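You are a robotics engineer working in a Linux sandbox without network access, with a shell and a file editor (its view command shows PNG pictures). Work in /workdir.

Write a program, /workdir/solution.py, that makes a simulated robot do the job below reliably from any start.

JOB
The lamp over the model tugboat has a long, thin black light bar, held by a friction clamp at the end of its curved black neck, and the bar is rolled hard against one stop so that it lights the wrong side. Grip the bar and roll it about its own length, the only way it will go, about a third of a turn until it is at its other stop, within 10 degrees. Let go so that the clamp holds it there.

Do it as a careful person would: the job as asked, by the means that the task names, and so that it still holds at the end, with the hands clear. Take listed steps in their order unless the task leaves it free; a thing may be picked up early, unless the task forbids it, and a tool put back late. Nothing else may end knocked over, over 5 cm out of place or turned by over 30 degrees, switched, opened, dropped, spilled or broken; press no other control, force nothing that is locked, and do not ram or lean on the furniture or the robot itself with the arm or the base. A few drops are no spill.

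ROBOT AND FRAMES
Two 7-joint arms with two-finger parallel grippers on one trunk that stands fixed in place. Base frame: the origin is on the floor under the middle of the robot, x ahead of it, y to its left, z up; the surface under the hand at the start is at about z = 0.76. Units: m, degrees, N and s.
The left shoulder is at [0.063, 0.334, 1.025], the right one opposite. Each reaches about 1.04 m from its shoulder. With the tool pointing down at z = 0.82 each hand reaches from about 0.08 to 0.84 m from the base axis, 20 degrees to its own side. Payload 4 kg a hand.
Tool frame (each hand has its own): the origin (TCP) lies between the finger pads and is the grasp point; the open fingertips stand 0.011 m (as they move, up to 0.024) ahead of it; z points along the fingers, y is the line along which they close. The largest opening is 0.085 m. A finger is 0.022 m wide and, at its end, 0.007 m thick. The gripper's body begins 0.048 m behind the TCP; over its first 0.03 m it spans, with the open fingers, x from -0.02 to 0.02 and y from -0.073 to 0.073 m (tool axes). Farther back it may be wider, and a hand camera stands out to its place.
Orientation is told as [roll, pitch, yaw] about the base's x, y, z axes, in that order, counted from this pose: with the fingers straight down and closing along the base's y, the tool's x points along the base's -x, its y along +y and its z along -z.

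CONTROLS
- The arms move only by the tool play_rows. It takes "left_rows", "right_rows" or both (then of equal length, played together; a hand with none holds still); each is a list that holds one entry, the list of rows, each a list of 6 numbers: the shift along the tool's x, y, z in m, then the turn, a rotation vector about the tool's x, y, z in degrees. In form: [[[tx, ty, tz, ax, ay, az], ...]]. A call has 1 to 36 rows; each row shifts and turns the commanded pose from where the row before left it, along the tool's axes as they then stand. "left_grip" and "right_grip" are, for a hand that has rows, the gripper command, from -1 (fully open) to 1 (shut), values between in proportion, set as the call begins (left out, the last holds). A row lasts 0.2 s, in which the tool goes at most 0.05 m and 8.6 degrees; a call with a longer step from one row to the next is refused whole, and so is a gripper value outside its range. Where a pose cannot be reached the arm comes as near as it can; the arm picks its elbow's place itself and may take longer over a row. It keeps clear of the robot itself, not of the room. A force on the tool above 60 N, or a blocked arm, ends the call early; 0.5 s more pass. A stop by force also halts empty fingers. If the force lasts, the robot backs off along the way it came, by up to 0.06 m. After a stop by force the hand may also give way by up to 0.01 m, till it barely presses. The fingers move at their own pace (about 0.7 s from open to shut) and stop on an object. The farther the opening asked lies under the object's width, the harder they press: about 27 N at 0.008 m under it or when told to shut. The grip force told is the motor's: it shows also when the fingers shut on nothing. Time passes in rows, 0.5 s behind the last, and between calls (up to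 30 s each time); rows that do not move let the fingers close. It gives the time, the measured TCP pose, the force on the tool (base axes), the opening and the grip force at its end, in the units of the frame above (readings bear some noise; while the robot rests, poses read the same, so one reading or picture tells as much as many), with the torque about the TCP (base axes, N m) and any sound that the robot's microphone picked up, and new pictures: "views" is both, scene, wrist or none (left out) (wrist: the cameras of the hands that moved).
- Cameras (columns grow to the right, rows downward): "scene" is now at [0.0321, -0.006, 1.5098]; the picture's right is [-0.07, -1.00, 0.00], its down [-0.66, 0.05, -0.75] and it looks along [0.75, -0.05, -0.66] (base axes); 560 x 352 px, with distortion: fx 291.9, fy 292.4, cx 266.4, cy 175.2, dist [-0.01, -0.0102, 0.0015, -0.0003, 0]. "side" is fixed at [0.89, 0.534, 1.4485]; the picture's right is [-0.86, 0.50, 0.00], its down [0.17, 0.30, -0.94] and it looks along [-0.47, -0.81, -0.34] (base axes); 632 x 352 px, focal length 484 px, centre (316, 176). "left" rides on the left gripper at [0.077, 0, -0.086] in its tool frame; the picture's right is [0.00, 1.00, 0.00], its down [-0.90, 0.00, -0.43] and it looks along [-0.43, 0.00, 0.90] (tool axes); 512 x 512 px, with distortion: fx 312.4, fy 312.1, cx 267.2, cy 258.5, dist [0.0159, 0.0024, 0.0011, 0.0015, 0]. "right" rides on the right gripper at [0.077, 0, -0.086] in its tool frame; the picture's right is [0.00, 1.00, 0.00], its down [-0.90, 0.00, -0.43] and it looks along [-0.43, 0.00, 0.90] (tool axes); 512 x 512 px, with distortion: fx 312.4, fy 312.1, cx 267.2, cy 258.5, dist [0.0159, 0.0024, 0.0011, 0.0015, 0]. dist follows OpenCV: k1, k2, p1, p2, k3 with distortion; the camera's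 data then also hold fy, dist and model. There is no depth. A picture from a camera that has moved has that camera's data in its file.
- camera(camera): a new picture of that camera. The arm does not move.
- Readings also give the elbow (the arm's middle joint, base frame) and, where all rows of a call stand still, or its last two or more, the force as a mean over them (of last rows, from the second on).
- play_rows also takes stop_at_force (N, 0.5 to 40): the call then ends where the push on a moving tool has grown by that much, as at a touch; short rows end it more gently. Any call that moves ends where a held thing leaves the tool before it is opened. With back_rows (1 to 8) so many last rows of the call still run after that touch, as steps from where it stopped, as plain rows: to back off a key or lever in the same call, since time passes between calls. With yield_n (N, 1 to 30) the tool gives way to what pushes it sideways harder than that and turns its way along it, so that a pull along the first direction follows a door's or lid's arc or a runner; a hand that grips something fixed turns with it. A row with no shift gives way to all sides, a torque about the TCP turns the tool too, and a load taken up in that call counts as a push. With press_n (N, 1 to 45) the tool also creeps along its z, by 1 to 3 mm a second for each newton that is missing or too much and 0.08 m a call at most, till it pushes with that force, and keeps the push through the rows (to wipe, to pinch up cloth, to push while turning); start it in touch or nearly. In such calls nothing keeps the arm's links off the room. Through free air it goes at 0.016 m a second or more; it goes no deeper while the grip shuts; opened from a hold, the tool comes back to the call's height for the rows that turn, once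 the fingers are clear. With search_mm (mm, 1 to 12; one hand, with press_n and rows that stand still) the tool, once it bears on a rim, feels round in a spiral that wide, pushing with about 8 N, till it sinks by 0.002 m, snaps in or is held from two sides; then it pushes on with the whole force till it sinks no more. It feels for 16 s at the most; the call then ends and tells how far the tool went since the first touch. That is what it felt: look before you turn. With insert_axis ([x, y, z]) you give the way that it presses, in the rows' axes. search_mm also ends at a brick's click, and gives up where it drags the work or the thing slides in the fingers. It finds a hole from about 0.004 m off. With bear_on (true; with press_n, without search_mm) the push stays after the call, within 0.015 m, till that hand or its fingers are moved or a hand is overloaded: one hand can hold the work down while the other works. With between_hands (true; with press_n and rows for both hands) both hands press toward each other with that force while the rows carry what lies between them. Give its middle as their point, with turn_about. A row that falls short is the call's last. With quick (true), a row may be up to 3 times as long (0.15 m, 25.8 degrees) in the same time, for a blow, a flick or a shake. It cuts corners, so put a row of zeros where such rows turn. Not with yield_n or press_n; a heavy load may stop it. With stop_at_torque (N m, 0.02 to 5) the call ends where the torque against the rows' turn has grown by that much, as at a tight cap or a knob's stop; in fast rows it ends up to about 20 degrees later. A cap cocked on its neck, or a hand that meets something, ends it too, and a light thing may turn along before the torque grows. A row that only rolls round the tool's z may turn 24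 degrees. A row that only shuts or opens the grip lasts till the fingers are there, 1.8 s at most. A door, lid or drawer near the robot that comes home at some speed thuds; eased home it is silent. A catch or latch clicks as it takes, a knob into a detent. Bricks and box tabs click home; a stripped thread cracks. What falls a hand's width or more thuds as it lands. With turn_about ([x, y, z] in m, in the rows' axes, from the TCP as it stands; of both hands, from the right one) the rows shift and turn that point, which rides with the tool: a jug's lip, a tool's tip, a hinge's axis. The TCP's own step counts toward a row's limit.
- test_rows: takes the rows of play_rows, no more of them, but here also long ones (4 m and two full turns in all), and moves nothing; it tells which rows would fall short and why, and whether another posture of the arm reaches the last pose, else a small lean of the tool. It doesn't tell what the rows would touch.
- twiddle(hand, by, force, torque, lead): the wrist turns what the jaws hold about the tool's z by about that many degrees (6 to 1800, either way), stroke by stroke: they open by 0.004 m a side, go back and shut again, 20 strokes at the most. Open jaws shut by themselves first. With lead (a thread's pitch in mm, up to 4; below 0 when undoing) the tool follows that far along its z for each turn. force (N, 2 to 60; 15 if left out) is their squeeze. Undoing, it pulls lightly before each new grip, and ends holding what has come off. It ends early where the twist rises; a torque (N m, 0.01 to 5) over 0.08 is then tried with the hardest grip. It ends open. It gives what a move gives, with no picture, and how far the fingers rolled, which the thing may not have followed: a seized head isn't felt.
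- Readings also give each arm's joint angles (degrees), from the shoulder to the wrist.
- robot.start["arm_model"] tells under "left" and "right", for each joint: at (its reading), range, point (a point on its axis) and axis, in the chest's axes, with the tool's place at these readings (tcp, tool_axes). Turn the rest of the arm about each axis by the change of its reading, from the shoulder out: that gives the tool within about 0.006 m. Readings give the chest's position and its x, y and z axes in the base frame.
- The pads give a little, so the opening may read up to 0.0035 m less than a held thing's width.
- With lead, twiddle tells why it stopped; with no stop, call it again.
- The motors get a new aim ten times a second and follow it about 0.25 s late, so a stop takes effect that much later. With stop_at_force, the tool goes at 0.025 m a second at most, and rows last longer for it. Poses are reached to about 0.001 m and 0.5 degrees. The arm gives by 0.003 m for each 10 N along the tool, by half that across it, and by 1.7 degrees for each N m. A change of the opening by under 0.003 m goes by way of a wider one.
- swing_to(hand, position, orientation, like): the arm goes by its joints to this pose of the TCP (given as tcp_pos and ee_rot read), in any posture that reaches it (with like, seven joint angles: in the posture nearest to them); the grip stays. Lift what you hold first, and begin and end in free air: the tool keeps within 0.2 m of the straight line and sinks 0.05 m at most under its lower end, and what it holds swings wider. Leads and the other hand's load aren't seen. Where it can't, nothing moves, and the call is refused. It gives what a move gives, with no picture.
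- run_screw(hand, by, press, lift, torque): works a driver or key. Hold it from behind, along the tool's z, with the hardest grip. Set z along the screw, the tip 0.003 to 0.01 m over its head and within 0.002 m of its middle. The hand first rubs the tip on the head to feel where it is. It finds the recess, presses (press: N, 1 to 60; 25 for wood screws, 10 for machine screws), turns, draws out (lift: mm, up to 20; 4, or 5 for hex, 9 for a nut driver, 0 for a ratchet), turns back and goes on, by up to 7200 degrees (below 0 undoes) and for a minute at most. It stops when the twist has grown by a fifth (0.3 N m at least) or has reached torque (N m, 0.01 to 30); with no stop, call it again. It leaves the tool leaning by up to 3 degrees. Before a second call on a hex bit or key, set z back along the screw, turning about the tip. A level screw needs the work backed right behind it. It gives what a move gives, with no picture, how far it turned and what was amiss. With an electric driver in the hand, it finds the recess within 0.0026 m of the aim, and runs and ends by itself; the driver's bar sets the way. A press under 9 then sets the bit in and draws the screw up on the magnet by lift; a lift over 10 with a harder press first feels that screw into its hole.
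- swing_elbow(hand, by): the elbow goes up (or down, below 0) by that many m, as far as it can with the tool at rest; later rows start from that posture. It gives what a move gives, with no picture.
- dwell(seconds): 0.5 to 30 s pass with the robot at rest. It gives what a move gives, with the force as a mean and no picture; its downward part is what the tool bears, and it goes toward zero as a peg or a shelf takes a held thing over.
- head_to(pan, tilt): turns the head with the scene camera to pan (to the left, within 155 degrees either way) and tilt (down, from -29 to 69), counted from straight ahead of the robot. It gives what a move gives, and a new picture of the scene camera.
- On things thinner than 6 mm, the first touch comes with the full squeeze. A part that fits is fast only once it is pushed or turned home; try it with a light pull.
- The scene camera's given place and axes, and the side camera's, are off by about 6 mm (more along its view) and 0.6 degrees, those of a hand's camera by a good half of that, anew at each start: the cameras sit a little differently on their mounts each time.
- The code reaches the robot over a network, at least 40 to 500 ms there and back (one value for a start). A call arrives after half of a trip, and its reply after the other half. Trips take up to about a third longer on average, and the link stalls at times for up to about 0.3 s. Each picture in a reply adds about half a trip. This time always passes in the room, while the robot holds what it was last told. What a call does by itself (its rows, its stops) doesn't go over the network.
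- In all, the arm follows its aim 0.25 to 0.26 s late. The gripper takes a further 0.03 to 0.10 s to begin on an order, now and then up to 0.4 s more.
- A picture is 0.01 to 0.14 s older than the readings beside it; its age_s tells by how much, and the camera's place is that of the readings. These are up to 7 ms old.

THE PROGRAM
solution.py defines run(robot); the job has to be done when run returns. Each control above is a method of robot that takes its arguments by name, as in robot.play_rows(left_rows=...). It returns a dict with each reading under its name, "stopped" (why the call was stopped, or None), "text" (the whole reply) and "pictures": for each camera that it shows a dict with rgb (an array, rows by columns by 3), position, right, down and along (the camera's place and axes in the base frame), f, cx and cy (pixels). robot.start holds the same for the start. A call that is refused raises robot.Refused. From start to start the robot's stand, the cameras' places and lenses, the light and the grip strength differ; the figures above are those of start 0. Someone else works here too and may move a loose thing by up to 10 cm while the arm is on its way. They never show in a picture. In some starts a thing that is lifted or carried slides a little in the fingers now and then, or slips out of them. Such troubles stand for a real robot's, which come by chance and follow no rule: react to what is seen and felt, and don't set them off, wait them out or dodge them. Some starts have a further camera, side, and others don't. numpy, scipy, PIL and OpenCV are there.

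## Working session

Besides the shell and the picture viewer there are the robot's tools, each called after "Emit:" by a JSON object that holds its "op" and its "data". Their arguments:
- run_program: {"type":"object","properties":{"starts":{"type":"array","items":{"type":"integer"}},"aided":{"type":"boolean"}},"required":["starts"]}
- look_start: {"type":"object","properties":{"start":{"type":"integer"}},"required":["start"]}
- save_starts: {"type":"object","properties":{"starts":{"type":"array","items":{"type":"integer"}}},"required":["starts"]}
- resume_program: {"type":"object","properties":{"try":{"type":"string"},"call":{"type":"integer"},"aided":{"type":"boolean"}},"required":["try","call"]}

Start 0 reads:
t: 0.0
left_tcp_pos: [0.3626, 0.1005, 1.2067]
left_ee_rot: [0.0, 0.0, 0.0]
left_ft_force: [0.0, 1.0, -0.2]
left_wrist_torque: [0.0, -0.01, 0.0]
left_finger_gap: 0.0849
left_gripper_force: 0.0
left_joint angles: [36.0, 10.3, -1.3, 65.5, 0.2, 104.2, 142.8]
left_elbow: [0.1238, 0.2904, 1.4379]
right_tcp_pos: [0.3335, -0.1744, 1.2067]
right_ee_rot: [0.0, 0.0, 0.0]
right_ft_force: [-0.8, -0.6, 0.4]
right_wrist_torque: [0.04, -0.02, 0.0]
right_finger_gap: 0.0851
right_gripper_force: 0.0
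right_joint angles: [29.7, 1.1, 0.3, 75.9, 0.0, 103.0, 150.6]
right_elbow: [0.0713, -0.3309, 1.4462]
chest position: [-0.0001, -0.0, 1.0248]
chest axes: [[1.0, -0.0002, 0.0], [0.0002, 1.0, 0.0], [0.0, 0.0, 1.0]]
head pan, tilt: [-3.9, 41.7]
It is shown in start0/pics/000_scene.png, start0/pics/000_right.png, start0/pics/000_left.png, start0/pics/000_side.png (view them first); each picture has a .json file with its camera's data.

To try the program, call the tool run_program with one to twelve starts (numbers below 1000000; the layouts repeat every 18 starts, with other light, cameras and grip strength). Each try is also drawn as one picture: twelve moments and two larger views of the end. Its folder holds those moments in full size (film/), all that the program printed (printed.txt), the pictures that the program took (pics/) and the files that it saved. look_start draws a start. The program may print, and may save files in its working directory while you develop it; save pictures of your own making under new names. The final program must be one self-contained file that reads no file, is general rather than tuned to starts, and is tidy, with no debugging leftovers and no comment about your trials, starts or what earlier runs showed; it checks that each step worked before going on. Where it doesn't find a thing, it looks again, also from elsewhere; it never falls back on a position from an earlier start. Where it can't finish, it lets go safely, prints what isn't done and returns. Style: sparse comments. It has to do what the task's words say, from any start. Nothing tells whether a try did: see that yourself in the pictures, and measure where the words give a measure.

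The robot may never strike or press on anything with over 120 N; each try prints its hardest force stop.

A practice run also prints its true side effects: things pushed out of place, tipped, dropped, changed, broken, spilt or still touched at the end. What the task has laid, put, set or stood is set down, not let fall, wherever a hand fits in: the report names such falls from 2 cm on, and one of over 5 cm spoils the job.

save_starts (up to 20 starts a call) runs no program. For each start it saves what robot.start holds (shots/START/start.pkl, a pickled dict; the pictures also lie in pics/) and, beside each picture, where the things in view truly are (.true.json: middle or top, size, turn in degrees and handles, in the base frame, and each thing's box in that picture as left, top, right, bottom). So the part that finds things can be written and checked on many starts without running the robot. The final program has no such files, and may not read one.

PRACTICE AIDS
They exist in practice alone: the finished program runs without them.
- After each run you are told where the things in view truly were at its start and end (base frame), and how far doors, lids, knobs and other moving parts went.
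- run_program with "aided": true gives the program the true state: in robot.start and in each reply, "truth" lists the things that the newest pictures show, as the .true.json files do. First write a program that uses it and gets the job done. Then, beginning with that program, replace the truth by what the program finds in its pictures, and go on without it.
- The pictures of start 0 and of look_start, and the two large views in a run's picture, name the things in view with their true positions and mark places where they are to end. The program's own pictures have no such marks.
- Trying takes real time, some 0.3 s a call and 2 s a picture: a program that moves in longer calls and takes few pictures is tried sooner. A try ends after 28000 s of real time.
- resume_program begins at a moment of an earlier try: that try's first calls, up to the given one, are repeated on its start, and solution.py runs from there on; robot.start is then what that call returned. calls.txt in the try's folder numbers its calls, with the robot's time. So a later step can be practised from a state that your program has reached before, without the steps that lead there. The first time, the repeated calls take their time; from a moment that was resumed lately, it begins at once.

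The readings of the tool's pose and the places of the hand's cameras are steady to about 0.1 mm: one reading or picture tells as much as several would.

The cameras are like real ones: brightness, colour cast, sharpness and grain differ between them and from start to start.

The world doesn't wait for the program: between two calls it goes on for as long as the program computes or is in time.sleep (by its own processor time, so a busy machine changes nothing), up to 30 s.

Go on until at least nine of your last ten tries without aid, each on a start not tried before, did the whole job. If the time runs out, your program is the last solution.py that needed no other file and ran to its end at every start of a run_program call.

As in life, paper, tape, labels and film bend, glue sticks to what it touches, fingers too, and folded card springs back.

```bash
cd /workdir; ls -laR . | head -50; for f in start0/pics/*.json; do echo $f; cat $f; echo; done; nproc; free -g; python3 -V; pip list 2>/dev/null
```

```text
.:
total 16
drwxr-xr-x  4 agent agent 4096 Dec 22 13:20 .
drwxr-xr-x 22 root  root  4096 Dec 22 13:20 ..
drwxr-xr-x  2 agent agent 4096 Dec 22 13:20 pics
drwxr-xr-x  3 agent agent 4096 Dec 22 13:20 start0

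./pics:
total 8
drwxr-xr-x 2 agent agent 4096 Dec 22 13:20 .
drwxr-xr-x 4 agent agent 4096 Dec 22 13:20 ..

./start0:
total 12
drwxr-xr-x 3 agent agent 4096 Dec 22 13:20 .
drwxr-xr-x 4 agent agent 4096 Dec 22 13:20 ..
drwxr-xr-x 2 agent agent 4096 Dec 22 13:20 pics

./start0/pics:
total 1296
drwxr-xr-x 2 agent agent   4096 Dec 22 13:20 .
drwxr-xr-x 3 agent agent   4096 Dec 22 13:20 ..
-rw-r--r-- 1 agent agent    272 Jan  1  1970 000_left.json
-rw-r--r-- 1 agent agent 323747 Jan  1  1970 000_left.png
-rw-r--r-- 1 agent agent    273 Jan  1  1970 000_right.json
-rw-r--r-- 1 agent agent 347298 Jan  1  1970 000_right.png
-rw-r--r-- 1 agent agent    275 Jan  1  1970 000_scene.json
-rw-r--r-- 1 agent agent 311387 Jan  1  1970 000_scene.png
-rw-r--r-- 1 agent agent    193 Jan  1  1970 000_side.json
-rw-r--r-- 1 agent agent 309291 Jan  1  1970 000_side.png
start0/pics/000_left.json
{"position": [0.2855, 0.0994, 1.2927], "right": [0.0004, 1.0, 0.0007], "down": [0.9027, -0.0006, 0.4303], "along": [0.4303, 0.0004, -0.9027], "f": 312.4, "cx": 267.2, "cy": 258.5, "fy": 312.1, "dist": [0.0159, 0.0024, 0.0011, 0.0015, 0], "model": "radial", "age_s": 0.029}
start0/pics/000_right.json
{"position": [0.2562, -0.1726, 1.2931], "right": [0.0004, 1.0, 0.0006], "down": [0.9029, -0.0006, 0.4298], "along": [0.4298, 0.0003, -0.9029], "f": 312.4, "cx": 267.2, "cy": 258.5, "fy": 312.1, "dist": [0.0159, 0.0024, 0.0011, 0.0015, 0], "model": "radial", "age_s": 0.037}
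start0/pics/000_scene.json
{"position": [0.0321, -0.006, 1.5098], "right": [-0.068, -0.9977, 0.0], "down": [-0.6633, 0.0452, -0.747], "along": [0.7453, -0.0508, -0.6648], "f": 291.9, "cx": 266.4, "cy": 175.2, "fy": 292.4, "dist": [-0.01, -0.0102, 0.0015, -0.0003, 0], "model": "radial", "age_s": 0.024}
start0/pics/000_side.json
{"position": [0.89, 0.534, 1.4485], "right": [-0.8648, 0.502, 0.0], "down": [0.1727, 0.2974, -0.939], "along": [-0.4714, -0.8121, -0.3439], "f": 483.6, "cx": 316.0, "cy": 176.0, "age_s": 0.042}
2
               total        used        free      shared  buff/cache   available
Mem:               3           0           3           0           0           3
Swap:              0           0           0
Python 3.13.15
```

View /workdir/start0/pics/000_scene.png

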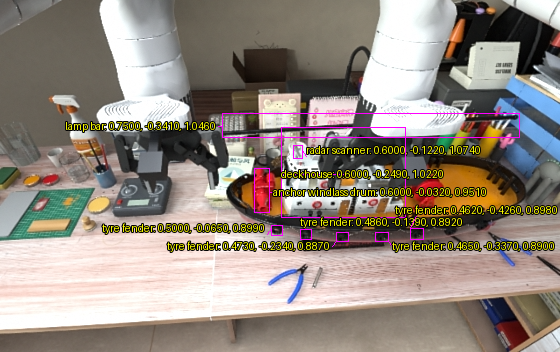

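View /workdir/start0/pics/000_right.png

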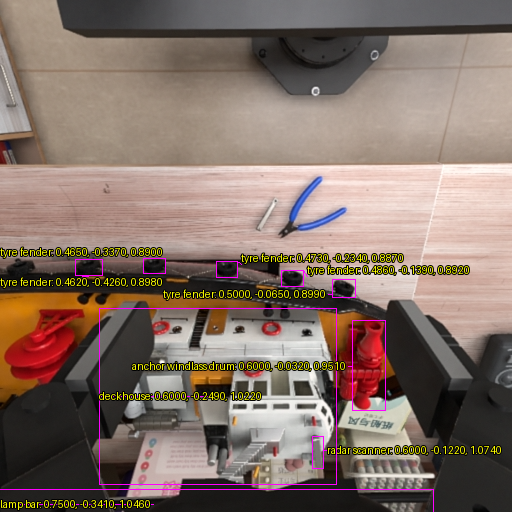

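View /workdir/start0/pics/000_left.png

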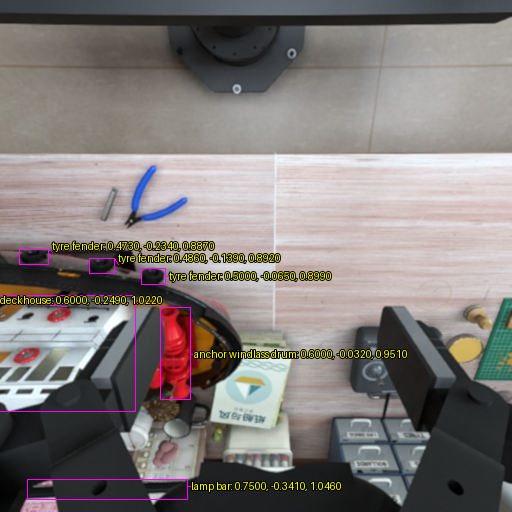

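View /workdir/start0/pics/000_side.png

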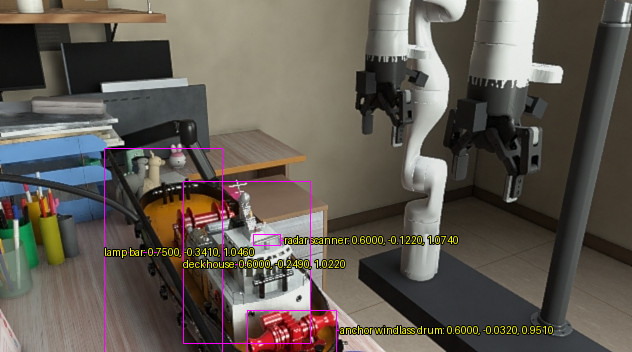

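Emit:
{"op": "save_starts", "data": {"starts": [0,1,2,3,4,5,6,7,8,9,10,11,12,13,14,15,16,17]}}

```text
shots/0: start.pkl, pics/000_scene.true.json, pics/000_right.true.json, pics/000_left.true.json, pics/000_side.true.json
shots/1: start.pkl, pics/000_scene.true.json, pics/000_right.true.json, pics/000_left.true.json, pics/000_side.true.json
shots/2: start.pkl, pics/000_scene.true.json, pics/000_right.true.json, pics/000_left.true.json, pics/000_side.true.json
shots/3: start.pkl, pics/000_scene.true.json, pics/000_right.true.json, pics/000_left.true.json, pics/000_side.true.json
shots/4: start.pkl, pics/000_scene.true.json, pics/000_right.true.json, pics/000_left.true.json, pics/000_side.true.json
shots/5: start.pkl, pics/000_scene.true.json, pics/000_right.true.json, pics/000_left.true.json, pics/000_side.true.json
shots/6: start.pkl, pics/000_scene.true.json, pics/000_right.true.json, pics/000_left.true.json, pics/000_side.true.json
shots/7: start.pkl, pics/000_scene.true.json, pics/000_right.true.json, pics/000_left.true.json, pics/000_side.true.json
shots/8: start.pkl, pics/000_scene.true.json, pics/000_right.true.json, pics/000_left.true.json, pics/000_side.true.json
shots/9: start.pkl, pics/000_scene.true.json, pics/000_right.true.json, pics/000_left.true.json, pics/000_side.true.json
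shots/10: start.pkl, pics/000_scene.true.json, pics/000_right.true.json, pics/000_left.true.json, pics/000_side.true.json
shots/11: start.pkl, pics/000_scene.true.json, pics/000_right.true.json, pics/000_left.true.json, pics/000_side.true.json
shots/12: start.pkl, pics/000_scene.true.json, pics/000_right.true.json, pics/000_left.true.json, pics/000_side.true.json
shots/13: start.pkl, pics/000_scene.true.json, pics/000_right.true.json, pics/000_left.true.json, pics/000_side.true.json
shots/14: start.pkl, pics/000_scene.true.json, pics/000_right.true.json, pics/000_left.true.json, pics/000_side.true.json
shots/15: start.pkl, pics/000_scene.true.json, pics/000_right.true.json, pics/000_left.true.json, pics/000_side.true.json
shots/16: start.pkl, pics/000_scene.true.json, pics/000_right.true.json, pics/000_left.true.json, pics/000_side.true.json
shots/17: start.pkl, pics/000_scene.true.json, pics/000_right.true.json, pics/000_left.true.json, pics/000_side.true.json
```

```bash
cd /workdir; ls -R shots/0; cat shots/0/pics/000_scene.true.json; echo; python3 -c "
import pickle,json,numpy as np
s=pickle.load(open('shots/0/start.pkl','rb'))
for k,v in s.items():
    if k=='pictures':
        for c,p in v.items(): print(c,{a:(b if a!='rgb' else b.shape) for a,b in p.items()})
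    else: print(k,repr(v))
for i in range(18):
    s=pickle.load(open(f'shots/{i}/start.pkl','rb'))
    t=json.load(open(f'shots/{i}/pics/000_scene.true.json'))
    print(i,list(s['pictures']),s['left_tcp_pos'],s['right_tcp_pos'],s['pictures']['scene']['position'])
"

```

```text
shots/0:
pics
start.pkl

shots/0/pics:
000_left.json
000_left.png
000_left.true.json
000_right.json
000_right.png
000_right.true.json
000_scene.json
000_scene.png
000_scene.true.json
000_side.json
000_side.png
000_side.true.json
{"time_s": 0.0, "things": [{"name": "lamp bar", "centre": [0.75, -0.341, 1.046], "handles": [[0.75, -0.06, 1.04]], "moves": "turns", "axis": [0.0, -1.0, 0.02], "pivot": [0.75, -0.353, 1.046], "now": -60.0, "shut_open": [-60.0, 60.0], "box": [222, 113, 519, 137]}, {"name": "radar scanner", "centre": [0.6, -0.122, 1.074], "moves": "turns", "axis": [0.0, 0.0, 1.0], "pivot": [0.6, -0.122, 1.072], "now": 0.0, "shut_open": [0.0, 360.0], "box": [293, 145, 302, 158]}, {"name": "deckhouse", "centre": [0.6, -0.249, 1.022], "size": [0.32, 0.153, 0.228], "yaw": -90.0, "tilt": 0, "foot_top_z": [0.908, 1.136], "box": [281, 127, 405, 217]}, {"name": "tyre fender", "centre": [0.486, -0.139, 0.892], "moves": "turns", "axis": [0.16, 0.99, 0.0], "pivot": [0.486, -0.139, 0.898], "now": -0.0, "shut_open": [0.0, 70.0], "box": [300, 229, 311, 239]}, {"name": "tyre fender", "centre": [0.473, -0.234, 0.887], "moves": "turns", "axis": [0.09, 1.0, 0.0], "pivot": [0.474, -0.234, 0.893], "now": -0.0, "shut_open": [0.0, 70.0], "box": [336, 232, 348, 241]}, {"name": "tyre fender", "centre": [0.5, -0.065, 0.899], "moves": "turns", "axis": [0.23, 0.97, 0.0], "pivot": [0.5, -0.065, 0.905], "now": -0.0, "shut_open": [0.0, 70.0], "box": [271, 225, 282, 235]}, {"name": "anchor windlass drum", "centre": [0.6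, -0.032, 0.951], "handles": [[0.538, -0.032, 0.951]], "moves": "turns", "axis": [1.0, 0.0, 0.0], "pivot": [0.6, -0.032, 0.951], "now": 0.0, "shut_open": [0.0, 360.0], "box": [254, 168, 269, 212]}, {"name": "tyre fender", "centre": [0.465, -0.337, 0.89], "moves": "turns", "axis": [0.05, 1.0, 0.0], "pivot": [0.466, -0.337, 0.896], "now": -0.0, "shut_open": [0.0, 70.0], "box": [375, 232, 388, 241]}, {"name": "tyre fender", "centre": [0.462, -0.426, 0.898], "moves": "turns", "axis": [0.02, 1.0, 0.0], "pivot": [0.463, -0.426, 0.904], "now": -0.0, "shut_open": [0.0, 70.0], "box": [410, 228, 423, 239]}]}
stopped None
text 't: 0.0\nleft_tcp_pos: [0.3626, 0.1005, 1.2067]\nleft_ee_rot: [0.0, 0.0, 0.0]\nleft_ft_force: [0.0, 1.0, -0.2]\nleft_wrist_torque: [0.0, -0.01, 0.0]\nleft_finger_gap: 0.0849\nleft_gripper_force: 0.0\nleft_joint angles: [36.0, 10.3, -1.3, 65.5, 0.2, 104.2, 142.8]\nleft_elbow: [0.1238, 0.2904, 1.4379]\nright_tcp_pos: [0.3335, -0.1744, 1.2067]\nright_ee_rot: [0.0, 0.0, 0.0]\nright_ft_force: [-0.8, -0.6, 0.4]\nright_wrist_torque: [0.04, -0.02, 0.0]\nright_finger_gap: 0.0851\nright_gripper_force: 0.0\nright_joint angles: [29.7, 1.1, 0.3, 75.9, 0.0, 103.0, 150.6]\nright_elbow: [0.0713, -0.3309, 1.4462]\nchest position: [-0.0001, -0.0, 1.0248]\nchest axes: [[1.0, -0.0002, 0.0], [0.0002, 1.0, 0.0], [0.0, 0.0, 1.0]]\nhead pan, tilt: [-3.9, 41.7]'
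t 0.0
left_tcp_pos [0.3626, 0.1005, 1.2067]
left_ee_rot [0.0, 0.0, 0.0]
left_ft_force [0.0, 1.0, -0.2]
left_wrist_torque [0.0, -0.01, 0.0]
left_finger_gap 0.0849
left_gripper_force 0.0
left_joint angles [36.0, 10.3, -1.3, 65.5, 0.2, 104.2, 142.8]
left_elbow [0.1238, 0.2904, 1.4379]
right_tcp_pos [0.3335, -0.1744, 1.2067]
right_ee_rot [0.0, 0.0, 0.0]
right_ft_force [-0.8, -0.6, 0.4]
right_wrist_torque [0.04, -0.02, 0.0]
right_finger_gap 0.0851
right_gripper_force 0.0
right_joint angles [29.7, 1.1, 0.3, 75.9, 0.0, 103.0, 150.6]
right_elbow [0.0713, -0.3309, 1.4462]
chest position [-0.0001, -0.0, 1.0248]
chest axes [[1.0, -0.0002, 0.0], [0.0002, 1.0, 0.0], [0.0, 0.0, 1.0]]
head pan, tilt [-3.9, 41.7]
scene {'position': array([ 0.0321, -0.006 ,  1.5098]), 'right': array([-0.068 , -0.9977,  0.    ]), 'down': array([-0.6633,  0.0452, -0.747 ]), 'along': array([ 0.7453, -0.0508, -0.6648]), 'f': 291.9, 'cx': 266.4, 'cy': 175.2, 'fy': 292.4, 'dist': array([-0.01  , -0.0102,  0.0015, -0.0003,  0.    ]), 'model': 'radial', 'age_s': 0.024, 'rgb': (352, 560, 3)}
right {'position': array([ 0.2562, -0.1726,  1.2931]), 'right': array([4.e-04, 1.e+00, 6.e-04]), 'down': array([ 9.029e-01, -6.000e-04,  4.298e-01]), 'along': array([ 4.298e-01,  3.000e-04, -9.029e-01]), 'f': 312.4, 'cx': 267.2, 'cy': 258.5, 'fy': 312.1, 'dist': array([0.0159, 0.0024, 0.0011, 0.0015, 0.    ]), 'model': 'radial', 'age_s': 0.037, 'rgb': (512, 512, 3)}
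left {'position': array([0.2855, 0.0994, 1.2927]), 'right': array([4.e-04, 1.e+00, 7.e-04]), 'down': array([ 9.027e-01, -6.000e-04,  4.303e-01]), 'along': array([ 4.303e-01,  4.000e-04, -9.027e-01]), 'f': 312.4, 'cx': 267.2, 'cy': 258.5, 'fy': 312.1, 'dist': array([0.0159, 0.0024, 0.0011, 0.0015, 0.    ]), 'model': 'radial', 'age_s': 0.029, 'rgb': (512, 512, 3)}
side {'position': array([0.89  , 0.534 , 1.4485]), 'right': array([-0.8648,  0.502 ,  0.    ]), 'down': array([ 0.1727,  0.2974, -0.939 ]), 'along': array([-0.4714, -0.8121, -0.3439]), 'f': 483.6, 'cx': 316.0, 'cy': 176.0, 'age_s': 0.042, 'rgb': (352, 632, 3)}
arm_model {'left': {'at': [35.97, 10.28, -1.32, 65.51, 0.24, 104.21, 142.81], 'range': [[-175.0, 175.0], [-126.0, 126.0], [-175.0, 175.0], [2.0, 145.0], [-175.0, 175.0], [-117.0, 117.0], [-175.0, 175.0]], 'point': [[0.06, 0.33, -0.1284], [0.0632, 0.3344, 0.0], [0.0973, 0.3175, 0.207], [0.1238, 0.2903, 0.414], [0.2809, 0.1631, 0.4652], [0.3625, 0.1008, 0.4913], [0.3625, 0.1007, 0.3238]], 'axis': [[0.0, 0.0, -1.0], [0.5874, 0.8093, 0.0], [0.1444, -0.1048, 0.984], [0.6055, 0.7958, -0.0041], [0.7721, -0.5862, 0.2456], [0.6047, 0.7964, 0.0], [0.0001, -0.0001, -1.0]], 'slides': [False, False, False, False, False, False, False], 'tcp': [0.3625, 0.1007, 0.1818], 'tool_axes': [[-1.0, 0.0003, -0.0001], [0.0003, 1.0, -0.0001], [0.0001, -0.0001, -1.0]]}, 'right': {'at': [29.72, 1.12, 0.31, 75.9, -0.01, 102.97, 150.57], 'range': [[-175.0, 175.0], [-126.0, 126.0], [-175.0, 175.0], [2.0, 145.0], [-175.0, 175.0], [-117.0, 117.0], [-175.0, 175.0]], 'point': [[0.06, -0.33, -0.1284], [0.0627, -0.3347, 0.0], [0.0694, -0.3382, 0.2103], [0.0698, -0.3306, 0.4207], [0.2436, -0.2253, 0.4675], [0.3335, -0.1744, 0.4913], [0.3334, -0.1743, 0.3238]], 'axis': [[0.0, 0.0, 1.0], [-0.4957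, 0.8685, 0.0], [-0.017, -0.0097, -0.9998], [-0.4911, 0.8711, -0.0001], [-0.8489, -0.4786, -0.2245], [-0.4911, 0.8711, 0.0], [0.0, -0.0001, 1.0]], 'slides': [False, False, False, False, False, False, False], 'tcp': [0.3334, -0.1743, 0.1818], 'tool_axes': [[-1.0, 0.0003, 0.0], [0.0003, 1.0, 0.0001], [0.0, 0.0001, -1.0]]}}
0 ['scene', 'right', 'left', 'side'] [0.3626, 0.1005, 1.2067] [0.3335, -0.1744, 1.2067] [ 0.0321 -0.006   1.5098]
1 ['scene', 'right', 'left', 'side'] [0.3248, 0.1898, 1.2065] [0.339, -0.1632, 1.2373] [ 0.0306 -0.0094  1.5075]
2 ['scene', 'right', 'left', 'side'] [0.3548, 0.1249, 1.2063] [0.3538, -0.1286, 1.2065] [ 0.0345 -0.0082  1.5153]
3 ['scene', 'right', 'left', 'side'] [0.3601, 0.1096, 1.2064] [0.3367, -0.1679, 1.2067] [ 0.0354 -0.0256  1.5267]
4 ['scene', 'right', 'left', 'side'] [0.3311, 0.179, 1.2067] [0.3621, -0.1023, 1.2065] [0.0421 0.0064 1.5428]
5 ['scene', 'right', 'left', 'side'] [0.3383, 0.1648, 1.2065] [0.3381, -0.1648, 1.2066] [0.0249 0.0367 1.5109]
6 ['scene', 'right', 'left', 'side'] [0.3511, 0.1351, 1.2069] [0.3438, -0.1527, 1.2065] [ 0.0273 -0.0054  1.5015]
7 ['scene', 'right', 'left', 'side'] [0.3494, 0.1397, 1.2065] [0.3469, -0.1458, 1.2064] [0.036  0.0161 1.5219]
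8 ['scene', 'right', 'left', 'side'] [0.3435, 0.1535, 1.2064] [0.3568, -0.1188, 1.2067] [ 0.0381 -0.016   1.5284]
9 ['scene', 'right', 'left', 'side'] [0.3652, 0.0906, 1.2278] [0.3347, -0.1718, 1.2065] [0.0316 0.0147 1.511 ]
10 ['scene', 'right', 'left', 'side'] [0.3508, 0.1355, 1.2064] [0.3508, -0.1359, 1.2066] [0.0315 0.0332 1.5221]
11 ['scene', 'right', 'left', 'side'] [0.3524, 0.1317, 1.2066] [0.3291, -0.1823, 1.2359] [0.04   0.0108 1.5329]
12 ['scene', 'right', 'left', 'side'] [0.3529, 0.1304, 1.2066] [0.3594, -0.111, 1.2067] [0.0337 0.0025 1.5129]
13 ['scene', 'right', 'left', 'side'] [0.3592, 0.1119, 1.2064] [0.3564, -0.1206, 1.2067] [0.0313 0.0144 1.5102]
14 ['scene', 'right', 'left', 'side'] [0.3495, 0.1399, 1.2065] [0.3558, -0.1225, 1.2066] [ 0.0419 -0.0072  1.5415]
15 ['scene', 'right', 'left', 'side'] [0.3534, 0.1291, 1.2065] [0.3553, -0.1235, 1.2312] [0.0338 0.0278 1.5234]
16 ['scene', 'right', 'left', 'side'] [0.3506, 0.1366, 1.2066] [0.3442, -0.1524, 1.2064] [0.0281 0.0298 1.5118]
17 ['scene', 'right', 'left', 'side'] [0.334, 0.173, 1.2067] [0.3436, -0.153, 1.2065] [ 0.0408 -0.0157  1.5409]
```

```bash
cd /workdir; cat > montage.py <<'E'
import sys
from PIL import Image, ImageDraw
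def montage(files,out,cols=3,scale=1.0,labels=None):
    ims=[Image.open(f).convert('RGB') if isinstance(f,str) else Image.fromarray(f) for f in files]
    ims=[i.resize((int(i.width*scale),int(i.height*scale)),Image.LANCZOS) for i in ims]
    w=max(i.width for i in ims);h=max(i.height for i in ims)
    M=Image.new('RGB',(w*cols,h*((len(ims)+cols-1)//cols)))
    for k,i in enumerate(ims):
        M.paste(i,(k%cols*w,k//cols*h))
        l=labels[k] if labels else (files[k][-40:] if isinstance(files[k],str) else str(k))
        ImageDraw.Draw(M).text((k%cols*w+3,k//cols*h+3),str(l),fill=(255,255,0))
    M.save(out)
if __name__=='__main__':
    montage(sys.argv[4:],sys.argv[1],int(sys.argv[2]),float(sys.argv[3]))
E
python3 -c "
import pickle,json,numpy as np
for i in range(18):
    t=json.load(open(f'shots/{i}/pics/000_scene.true.json'))
    for x in t['things']:
        if x['name'] in('lamp bar',): print(i,{k:v for k,v in x.items() if k not in('name','moves')})
    for x in t['things']:
        if x['name'] in('deckhouse',): print('     ',{k:v for k,v in x.items() if k not in('moves',)})
    print('     ',set(x['name'] for x in t['things']))
"
python3 montage.py m1.png 3 1 shots/{0..8}/pics/000_scene.png
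python3 montage.py m2.png 3 1 shots/{9..17}/pics/000_scene.png
python3 montage.py m3.png 3 1 shots/{0..8}/pics/000_side.png
python3 montage.py m4.png 3 1 shots/{9..17}/pics/000_side.png

```

```text
0 {'centre': [0.75, -0.341, 1.046], 'handles': [[0.75, -0.06, 1.04]], 'axis': [0.0, -1.0, 0.02], 'pivot': [0.75, -0.353, 1.046], 'now': -60.0, 'shut_open': [-60.0, 60.0], 'box': [222, 113, 519, 137]}
      {'name': 'deckhouse', 'centre': [0.6, -0.249, 1.022], 'size': [0.32, 0.153, 0.228], 'yaw': -90.0, 'tilt': 0, 'foot_top_z': [0.908, 1.136], 'box': [281, 127, 405, 217]}
      {'lamp bar', 'tyre fender', 'radar scanner', 'anchor windlass drum', 'deckhouse'}
1 {'centre': [0.8, -0.241, 1.046], 'handles': [[0.8, 0.04, 1.04]], 'axis': [0.0, -1.0, 0.02], 'pivot': [0.8, -0.253, 1.046], 'now': -60.0, 'shut_open': [-60.0, 60.0], 'box': [171, 105, 444, 130]}
      {'name': 'deckhouse', 'centre': [0.65, -0.149, 1.022], 'size': [0.32, 0.153, 0.228], 'yaw': -90.0, 'tilt': 0, 'foot_top_z': [0.908, 1.136], 'box': [241, 117, 344, 194]}
      {'lamp bar', 'tyre fender', 'radar scanner', 'anchor windlass drum', 'deckhouse'}
2 {'centre': [0.75, -0.291, 1.046], 'handles': [[0.75, -0.01, 1.04]], 'axis': [0.0, -1.0, 0.02], 'pivot': [0.75, -0.303, 1.046], 'now': -60.0, 'shut_open': [-60.0, 60.0], 'box': [174, 132, 493, 158]}
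      {'name': 'deckhouse', 'centre': [0.6, -0.199, 1.022], 'size': [0.32, 0.153, 0.228], 'yaw': -90.0, 'tilt': 0, 'foot_top_z': [0.908, 1.136], 'box': [258, 162, 382, 238]}
      {'cutter handle', 'lamp bar', 'tyre fender', 'radar scanner', 'clipper lever', 'anchor windlass drum', 'deckhouse'}
3 {'centre': [0.75, -0.341, 1.046], 'handles': [[0.75, -0.06, 1.04]], 'axis': [0.0, -1.0, 0.02], 'pivot': [0.75, -0.353, 1.046], 'now': -60.0, 'shut_open': [-60.0, 60.0], 'box': [159, 160, 409, 206]}
      {'name': 'deckhouse', 'centre': [0.6, -0.249, 1.022], 'size': [0.32, 0.153, 0.228], 'yaw': -90.0, 'tilt': 0, 'foot_top_z': [0.908, 1.136], 'box': [236, 191, 341, 267]}
      {'lamp bar', 'tyre fender', 'radar scanner', 'anchor windlass drum', 'deckhouse'}
4 {'centre': [0.8, -0.241, 1.046], 'handles': [[0.8, 0.04, 1.04]], 'axis': [0.0, -1.0, 0.02], 'pivot': [0.8, -0.253, 1.046], 'now': -60.0, 'shut_open': [-60.0, 60.0], 'box': [202, 236, 541, 249]}
      {'name': 'deckhouse', 'centre': [0.65, -0.149, 1.022], 'size': [0.32, 0.153, 0.228], 'yaw': -90.0, 'tilt': 0, 'foot_top_z': [0.908, 1.136], 'box': [277, 247, 412, 345]}
      {'lamp bar', 'tyre fender', 'radar scanner', 'anchor windlass drum', 'deckhouse'}
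5 {'centre': [0.75, -0.291, 1.046], 'handles': [[0.75, -0.01, 1.04]], 'axis': [0.0, -1.0, 0.02], 'pivot': [0.75, -0.302, 1.046], 'now': -60.0, 'shut_open': [-60.0, 60.0], 'box': [315, 143, 495, 187]}
      {'name': 'deckhouse', 'centre': [0.6, -0.199, 1.022], 'size': [0.32, 0.153, 0.228], 'yaw': -90.0, 'tilt': 0, 'foot_top_z': [0.908, 1.136], 'box': [364, 177, 502, 283]}
      {'lamp bar', 'tyre fender', 'radar scanner', 'anchor windlass drum', 'towing winch drum', 'deckhouse'}
6 {'centre': [0.75, -0.341, 1.046], 'handles': [[0.75, -0.06, 1.04]], 'axis': [0.0, -1.0, 0.02], 'pivot': [0.75, -0.353, 1.046], 'now': -60.0, 'shut_open': [-60.0, 60.0], 'box': [209, 94, 488, 116]}
      {'name': 'deckhouse', 'centre': [0.6, -0.249, 1.022], 'size': [0.32, 0.153, 0.228], 'yaw': -90.0, 'tilt': 0, 'foot_top_z': [0.908, 1.136], 'box': [280, 118, 384, 182]}
      {'cutter handle', 'lamp bar', 'tyre fender', 'radar scanner', 'anchor windlass drum', 'deckhouse'}
7 {'centre': [0.8, -0.241, 1.046], 'handles': [[0.8, 0.04, 1.04]], 'axis': [0.0, -1.0, 0.02], 'pivot': [0.8, -0.253, 1.046], 'now': -60.0, 'shut_open': [-60.0, 60.0], 'box': [244, 162, 567, 188]}
      {'name': 'deckhouse', 'centre': [0.65, -0.149, 1.022], 'size': [0.32, 0.153, 0.228], 'yaw': -90.0, 'tilt': 0, 'foot_top_z': [0.908, 1.136], 'box': [310, 173, 448, 276]}
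      {'lamp bar', 'tyre fender', 'radar scanner', 'anchor windlass drum', 'deckhouse'}
8 {'centre': [0.75, -0.291, 1.046], 'handles': [[0.75, -0.01, 1.04]], 'axis': [0.0, -1.0, 0.02], 'pivot': [0.75, -0.303, 1.046], 'now': -60.0, 'shut_open': [-60.0, 60.0], 'box': [157, 168, 453, 209]}
      {'name': 'deckhouse', 'centre': [0.6, -0.199, 1.022], 'size': [0.32, 0.153, 0.228], 'yaw': -90.0, 'tilt': 0, 'foot_top_z': [0.908, 1.136], 'box': [240, 211, 361, 283]}
      {'cutter handle', 'lamp bar', 'tyre fender', 'radar scanner', 'clipper lever', 'anchor windlass drum', 'deckhouse'}
9 {'centre': [0.75, -0.341, 1.046], 'handles': [[0.75, -0.06, 1.04]], 'axis': [0.0, -1.0, 0.02], 'pivot': [0.75, -0.353, 1.046], 'now': -60.0, 'shut_open': [-60.0, 60.0], 'box': [281, 141, 570, 170]}
      {'name': 'deckhouse', 'centre': [0.6, -0.249, 1.022], 'size': [0.32, 0.153, 0.228], 'yaw': -90.0, 'tilt': 0, 'foot_top_z': [0.908, 1.136], 'box': [327, 153, 442, 237]}
      {'lamp bar', 'tyre fender', 'radar scanner', 'anchor windlass drum', 'deckhouse'}
10 {'centre': [0.8, -0.241, 1.046], 'handles': [[0.8, 0.04, 1.04]], 'axis': [0.0, -1.0, 0.02], 'pivot': [0.8, -0.253, 1.046], 'now': -60.0, 'shut_open': [-60.0, 60.0], 'box': [300, 165, 447, 195]}
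      {'name': 'deckhouse', 'centre': [0.65, -0.149, 1.022], 'size': [0.32, 0.153, 0.228], 'yaw': -90.0, 'tilt': 0, 'foot_top_z': [0.908, 1.136], 'box': [339, 186, 463, 284]}
      {'lamp bar', 'tyre fender', 'radar scanner', 'anchor windlass drum', 'deckhouse'}
11 {'centre': [0.75, -0.291, 1.046], 'handles': [[0.75, -0.01, 1.04]], 'axis': [0.0, -1.0, 0.02], 'pivot': [0.75, -0.303, 1.046], 'now': -60.0, 'shut_open': [-60.0, 60.0], 'box': [230, 209, 568, 232]}
      {'name': 'deckhouse', 'centre': [0.6, -0.199, 1.022], 'size': [0.32, 0.153, 0.228], 'yaw': -90.0, 'tilt': 0, 'foot_top_z': [0.908, 1.136], 'box': [302, 222, 439, 322]}
      {'lamp bar', 'tyre fender', 'radar scanner', 'anchor windlass drum', 'deckhouse'}
12 {'centre': [0.8, -0.241, 1.046], 'handles': [[0.8, 0.04, 1.04]], 'axis': [0.0, -1.0, 0.02], 'pivot': [0.8, -0.253, 1.046], 'now': -60.0, 'shut_open': [-60.0, 60.0], 'box': [203, 124, 518, 133]}
      {'name': 'deckhouse', 'centre': [0.65, -0.149, 1.022], 'size': [0.32, 0.153, 0.228], 'yaw': -90.0, 'tilt': 0, 'foot_top_z': [0.908, 1.136], 'box': [269, 127, 390, 215]}
      {'lamp bar', 'tyre fender', 'radar scanner', 'anchor windlass drum', 'deckhouse'}
13 {'centre': [0.75, -0.291, 1.046], 'handles': [[0.75, -0.01, 1.04]], 'axis': [0.0, -1.0, 0.02], 'pivot': [0.75, -0.303, 1.046], 'now': -60.0, 'shut_open': [-60.0, 60.0], 'box': [287, 130, 568, 158]}
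      {'name': 'deckhouse', 'centre': [0.6, -0.199, 1.022], 'size': [0.32, 0.153, 0.228], 'yaw': -90.0, 'tilt': 0, 'foot_top_z': [0.908, 1.136], 'box': [317, 151, 451, 240]}
      {'cutter handle', 'lamp bar', 'tyre fender', 'radar scanner', 'clipper lever', 'anchor windlass drum', 'deckhouse'}
14 {'centre': [0.75, -0.291, 1.046], 'handles': [[0.75, -0.01, 1.04]], 'axis': [0.0, -1.0, 0.02], 'pivot': [0.75, -0.303, 1.046], 'now': -60.0, 'shut_open': [-60.0, 60.0], 'box': [171, 232, 516, 260]}
      {'name': 'deckhouse', 'centre': [0.6, -0.199, 1.022], 'size': [0.32, 0.153, 0.228], 'yaw': -90.0, 'tilt': 0, 'foot_top_z': [0.908, 1.136], 'box': [260, 271, 405, 361]}
      {'cutter handle', 'lamp bar', 'tyre fender', 'radar scanner', 'clipper lever', 'anchor windlass drum', 'deckhouse'}
15 {'centre': [0.75, -0.291, 1.046], 'handles': [[0.75, -0.01, 1.04]], 'axis': [0.0, -1.0, 0.02], 'pivot': [0.75, -0.303, 1.046], 'now': -60.0, 'shut_open': [-60.0, 60.0], 'box': [292, 178, 571, 228]}
      {'name': 'deckhouse', 'centre': [0.6, -0.199, 1.022], 'size': [0.32, 0.153, 0.228], 'yaw': -90.0, 'tilt': 0, 'foot_top_z': [0.908, 1.136], 'box': [345, 206, 484, 307]}
      {'lamp bar', 'tyre fender', 'radar scanner', 'anchor windlass drum', 'deckhouse'}
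16 {'centre': [0.75, -0.291, 1.046], 'handles': [[0.75, -0.01, 1.04]], 'axis': [0.0, -1.0, 0.02], 'pivot': [0.75, -0.303, 1.046], 'now': -60.0, 'shut_open': [-60.0, 60.0], 'box': [294, 140, 464, 173]}
      {'name': 'deckhouse', 'centre': [0.6, -0.199, 1.022], 'size': [0.32, 0.153, 0.228], 'yaw': -90.0, 'tilt': 0, 'foot_top_z': [0.908, 1.136], 'box': [352, 168, 493, 274]}
      {'lamp bar', 'tyre fender', 'radar scanner', 'anchor windlass drum', 'deckhouse'}
17 {'centre': [0.75, -0.291, 1.046], 'handles': [[0.75, -0.01, 1.04]], 'axis': [0.0, -1.0, 0.02], 'pivot': [0.75, -0.303, 1.046], 'now': -60.0, 'shut_open': [-60.0, 60.0], 'box': [164, 208, 443, 244]}
      {'name': 'deckhouse', 'centre': [0.6, -0.199, 1.022], 'size': [0.32, 0.153, 0.228], 'yaw': -90.0, 'tilt': 0, 'foot_top_z': [0.908, 1.136], 'box': [241, 229, 358, 320]}
      {'lamp bar', 'tyre fender', 'radar scanner', 'anchor windlass drum', 'towing winch drum', 'deckhouse'}
```

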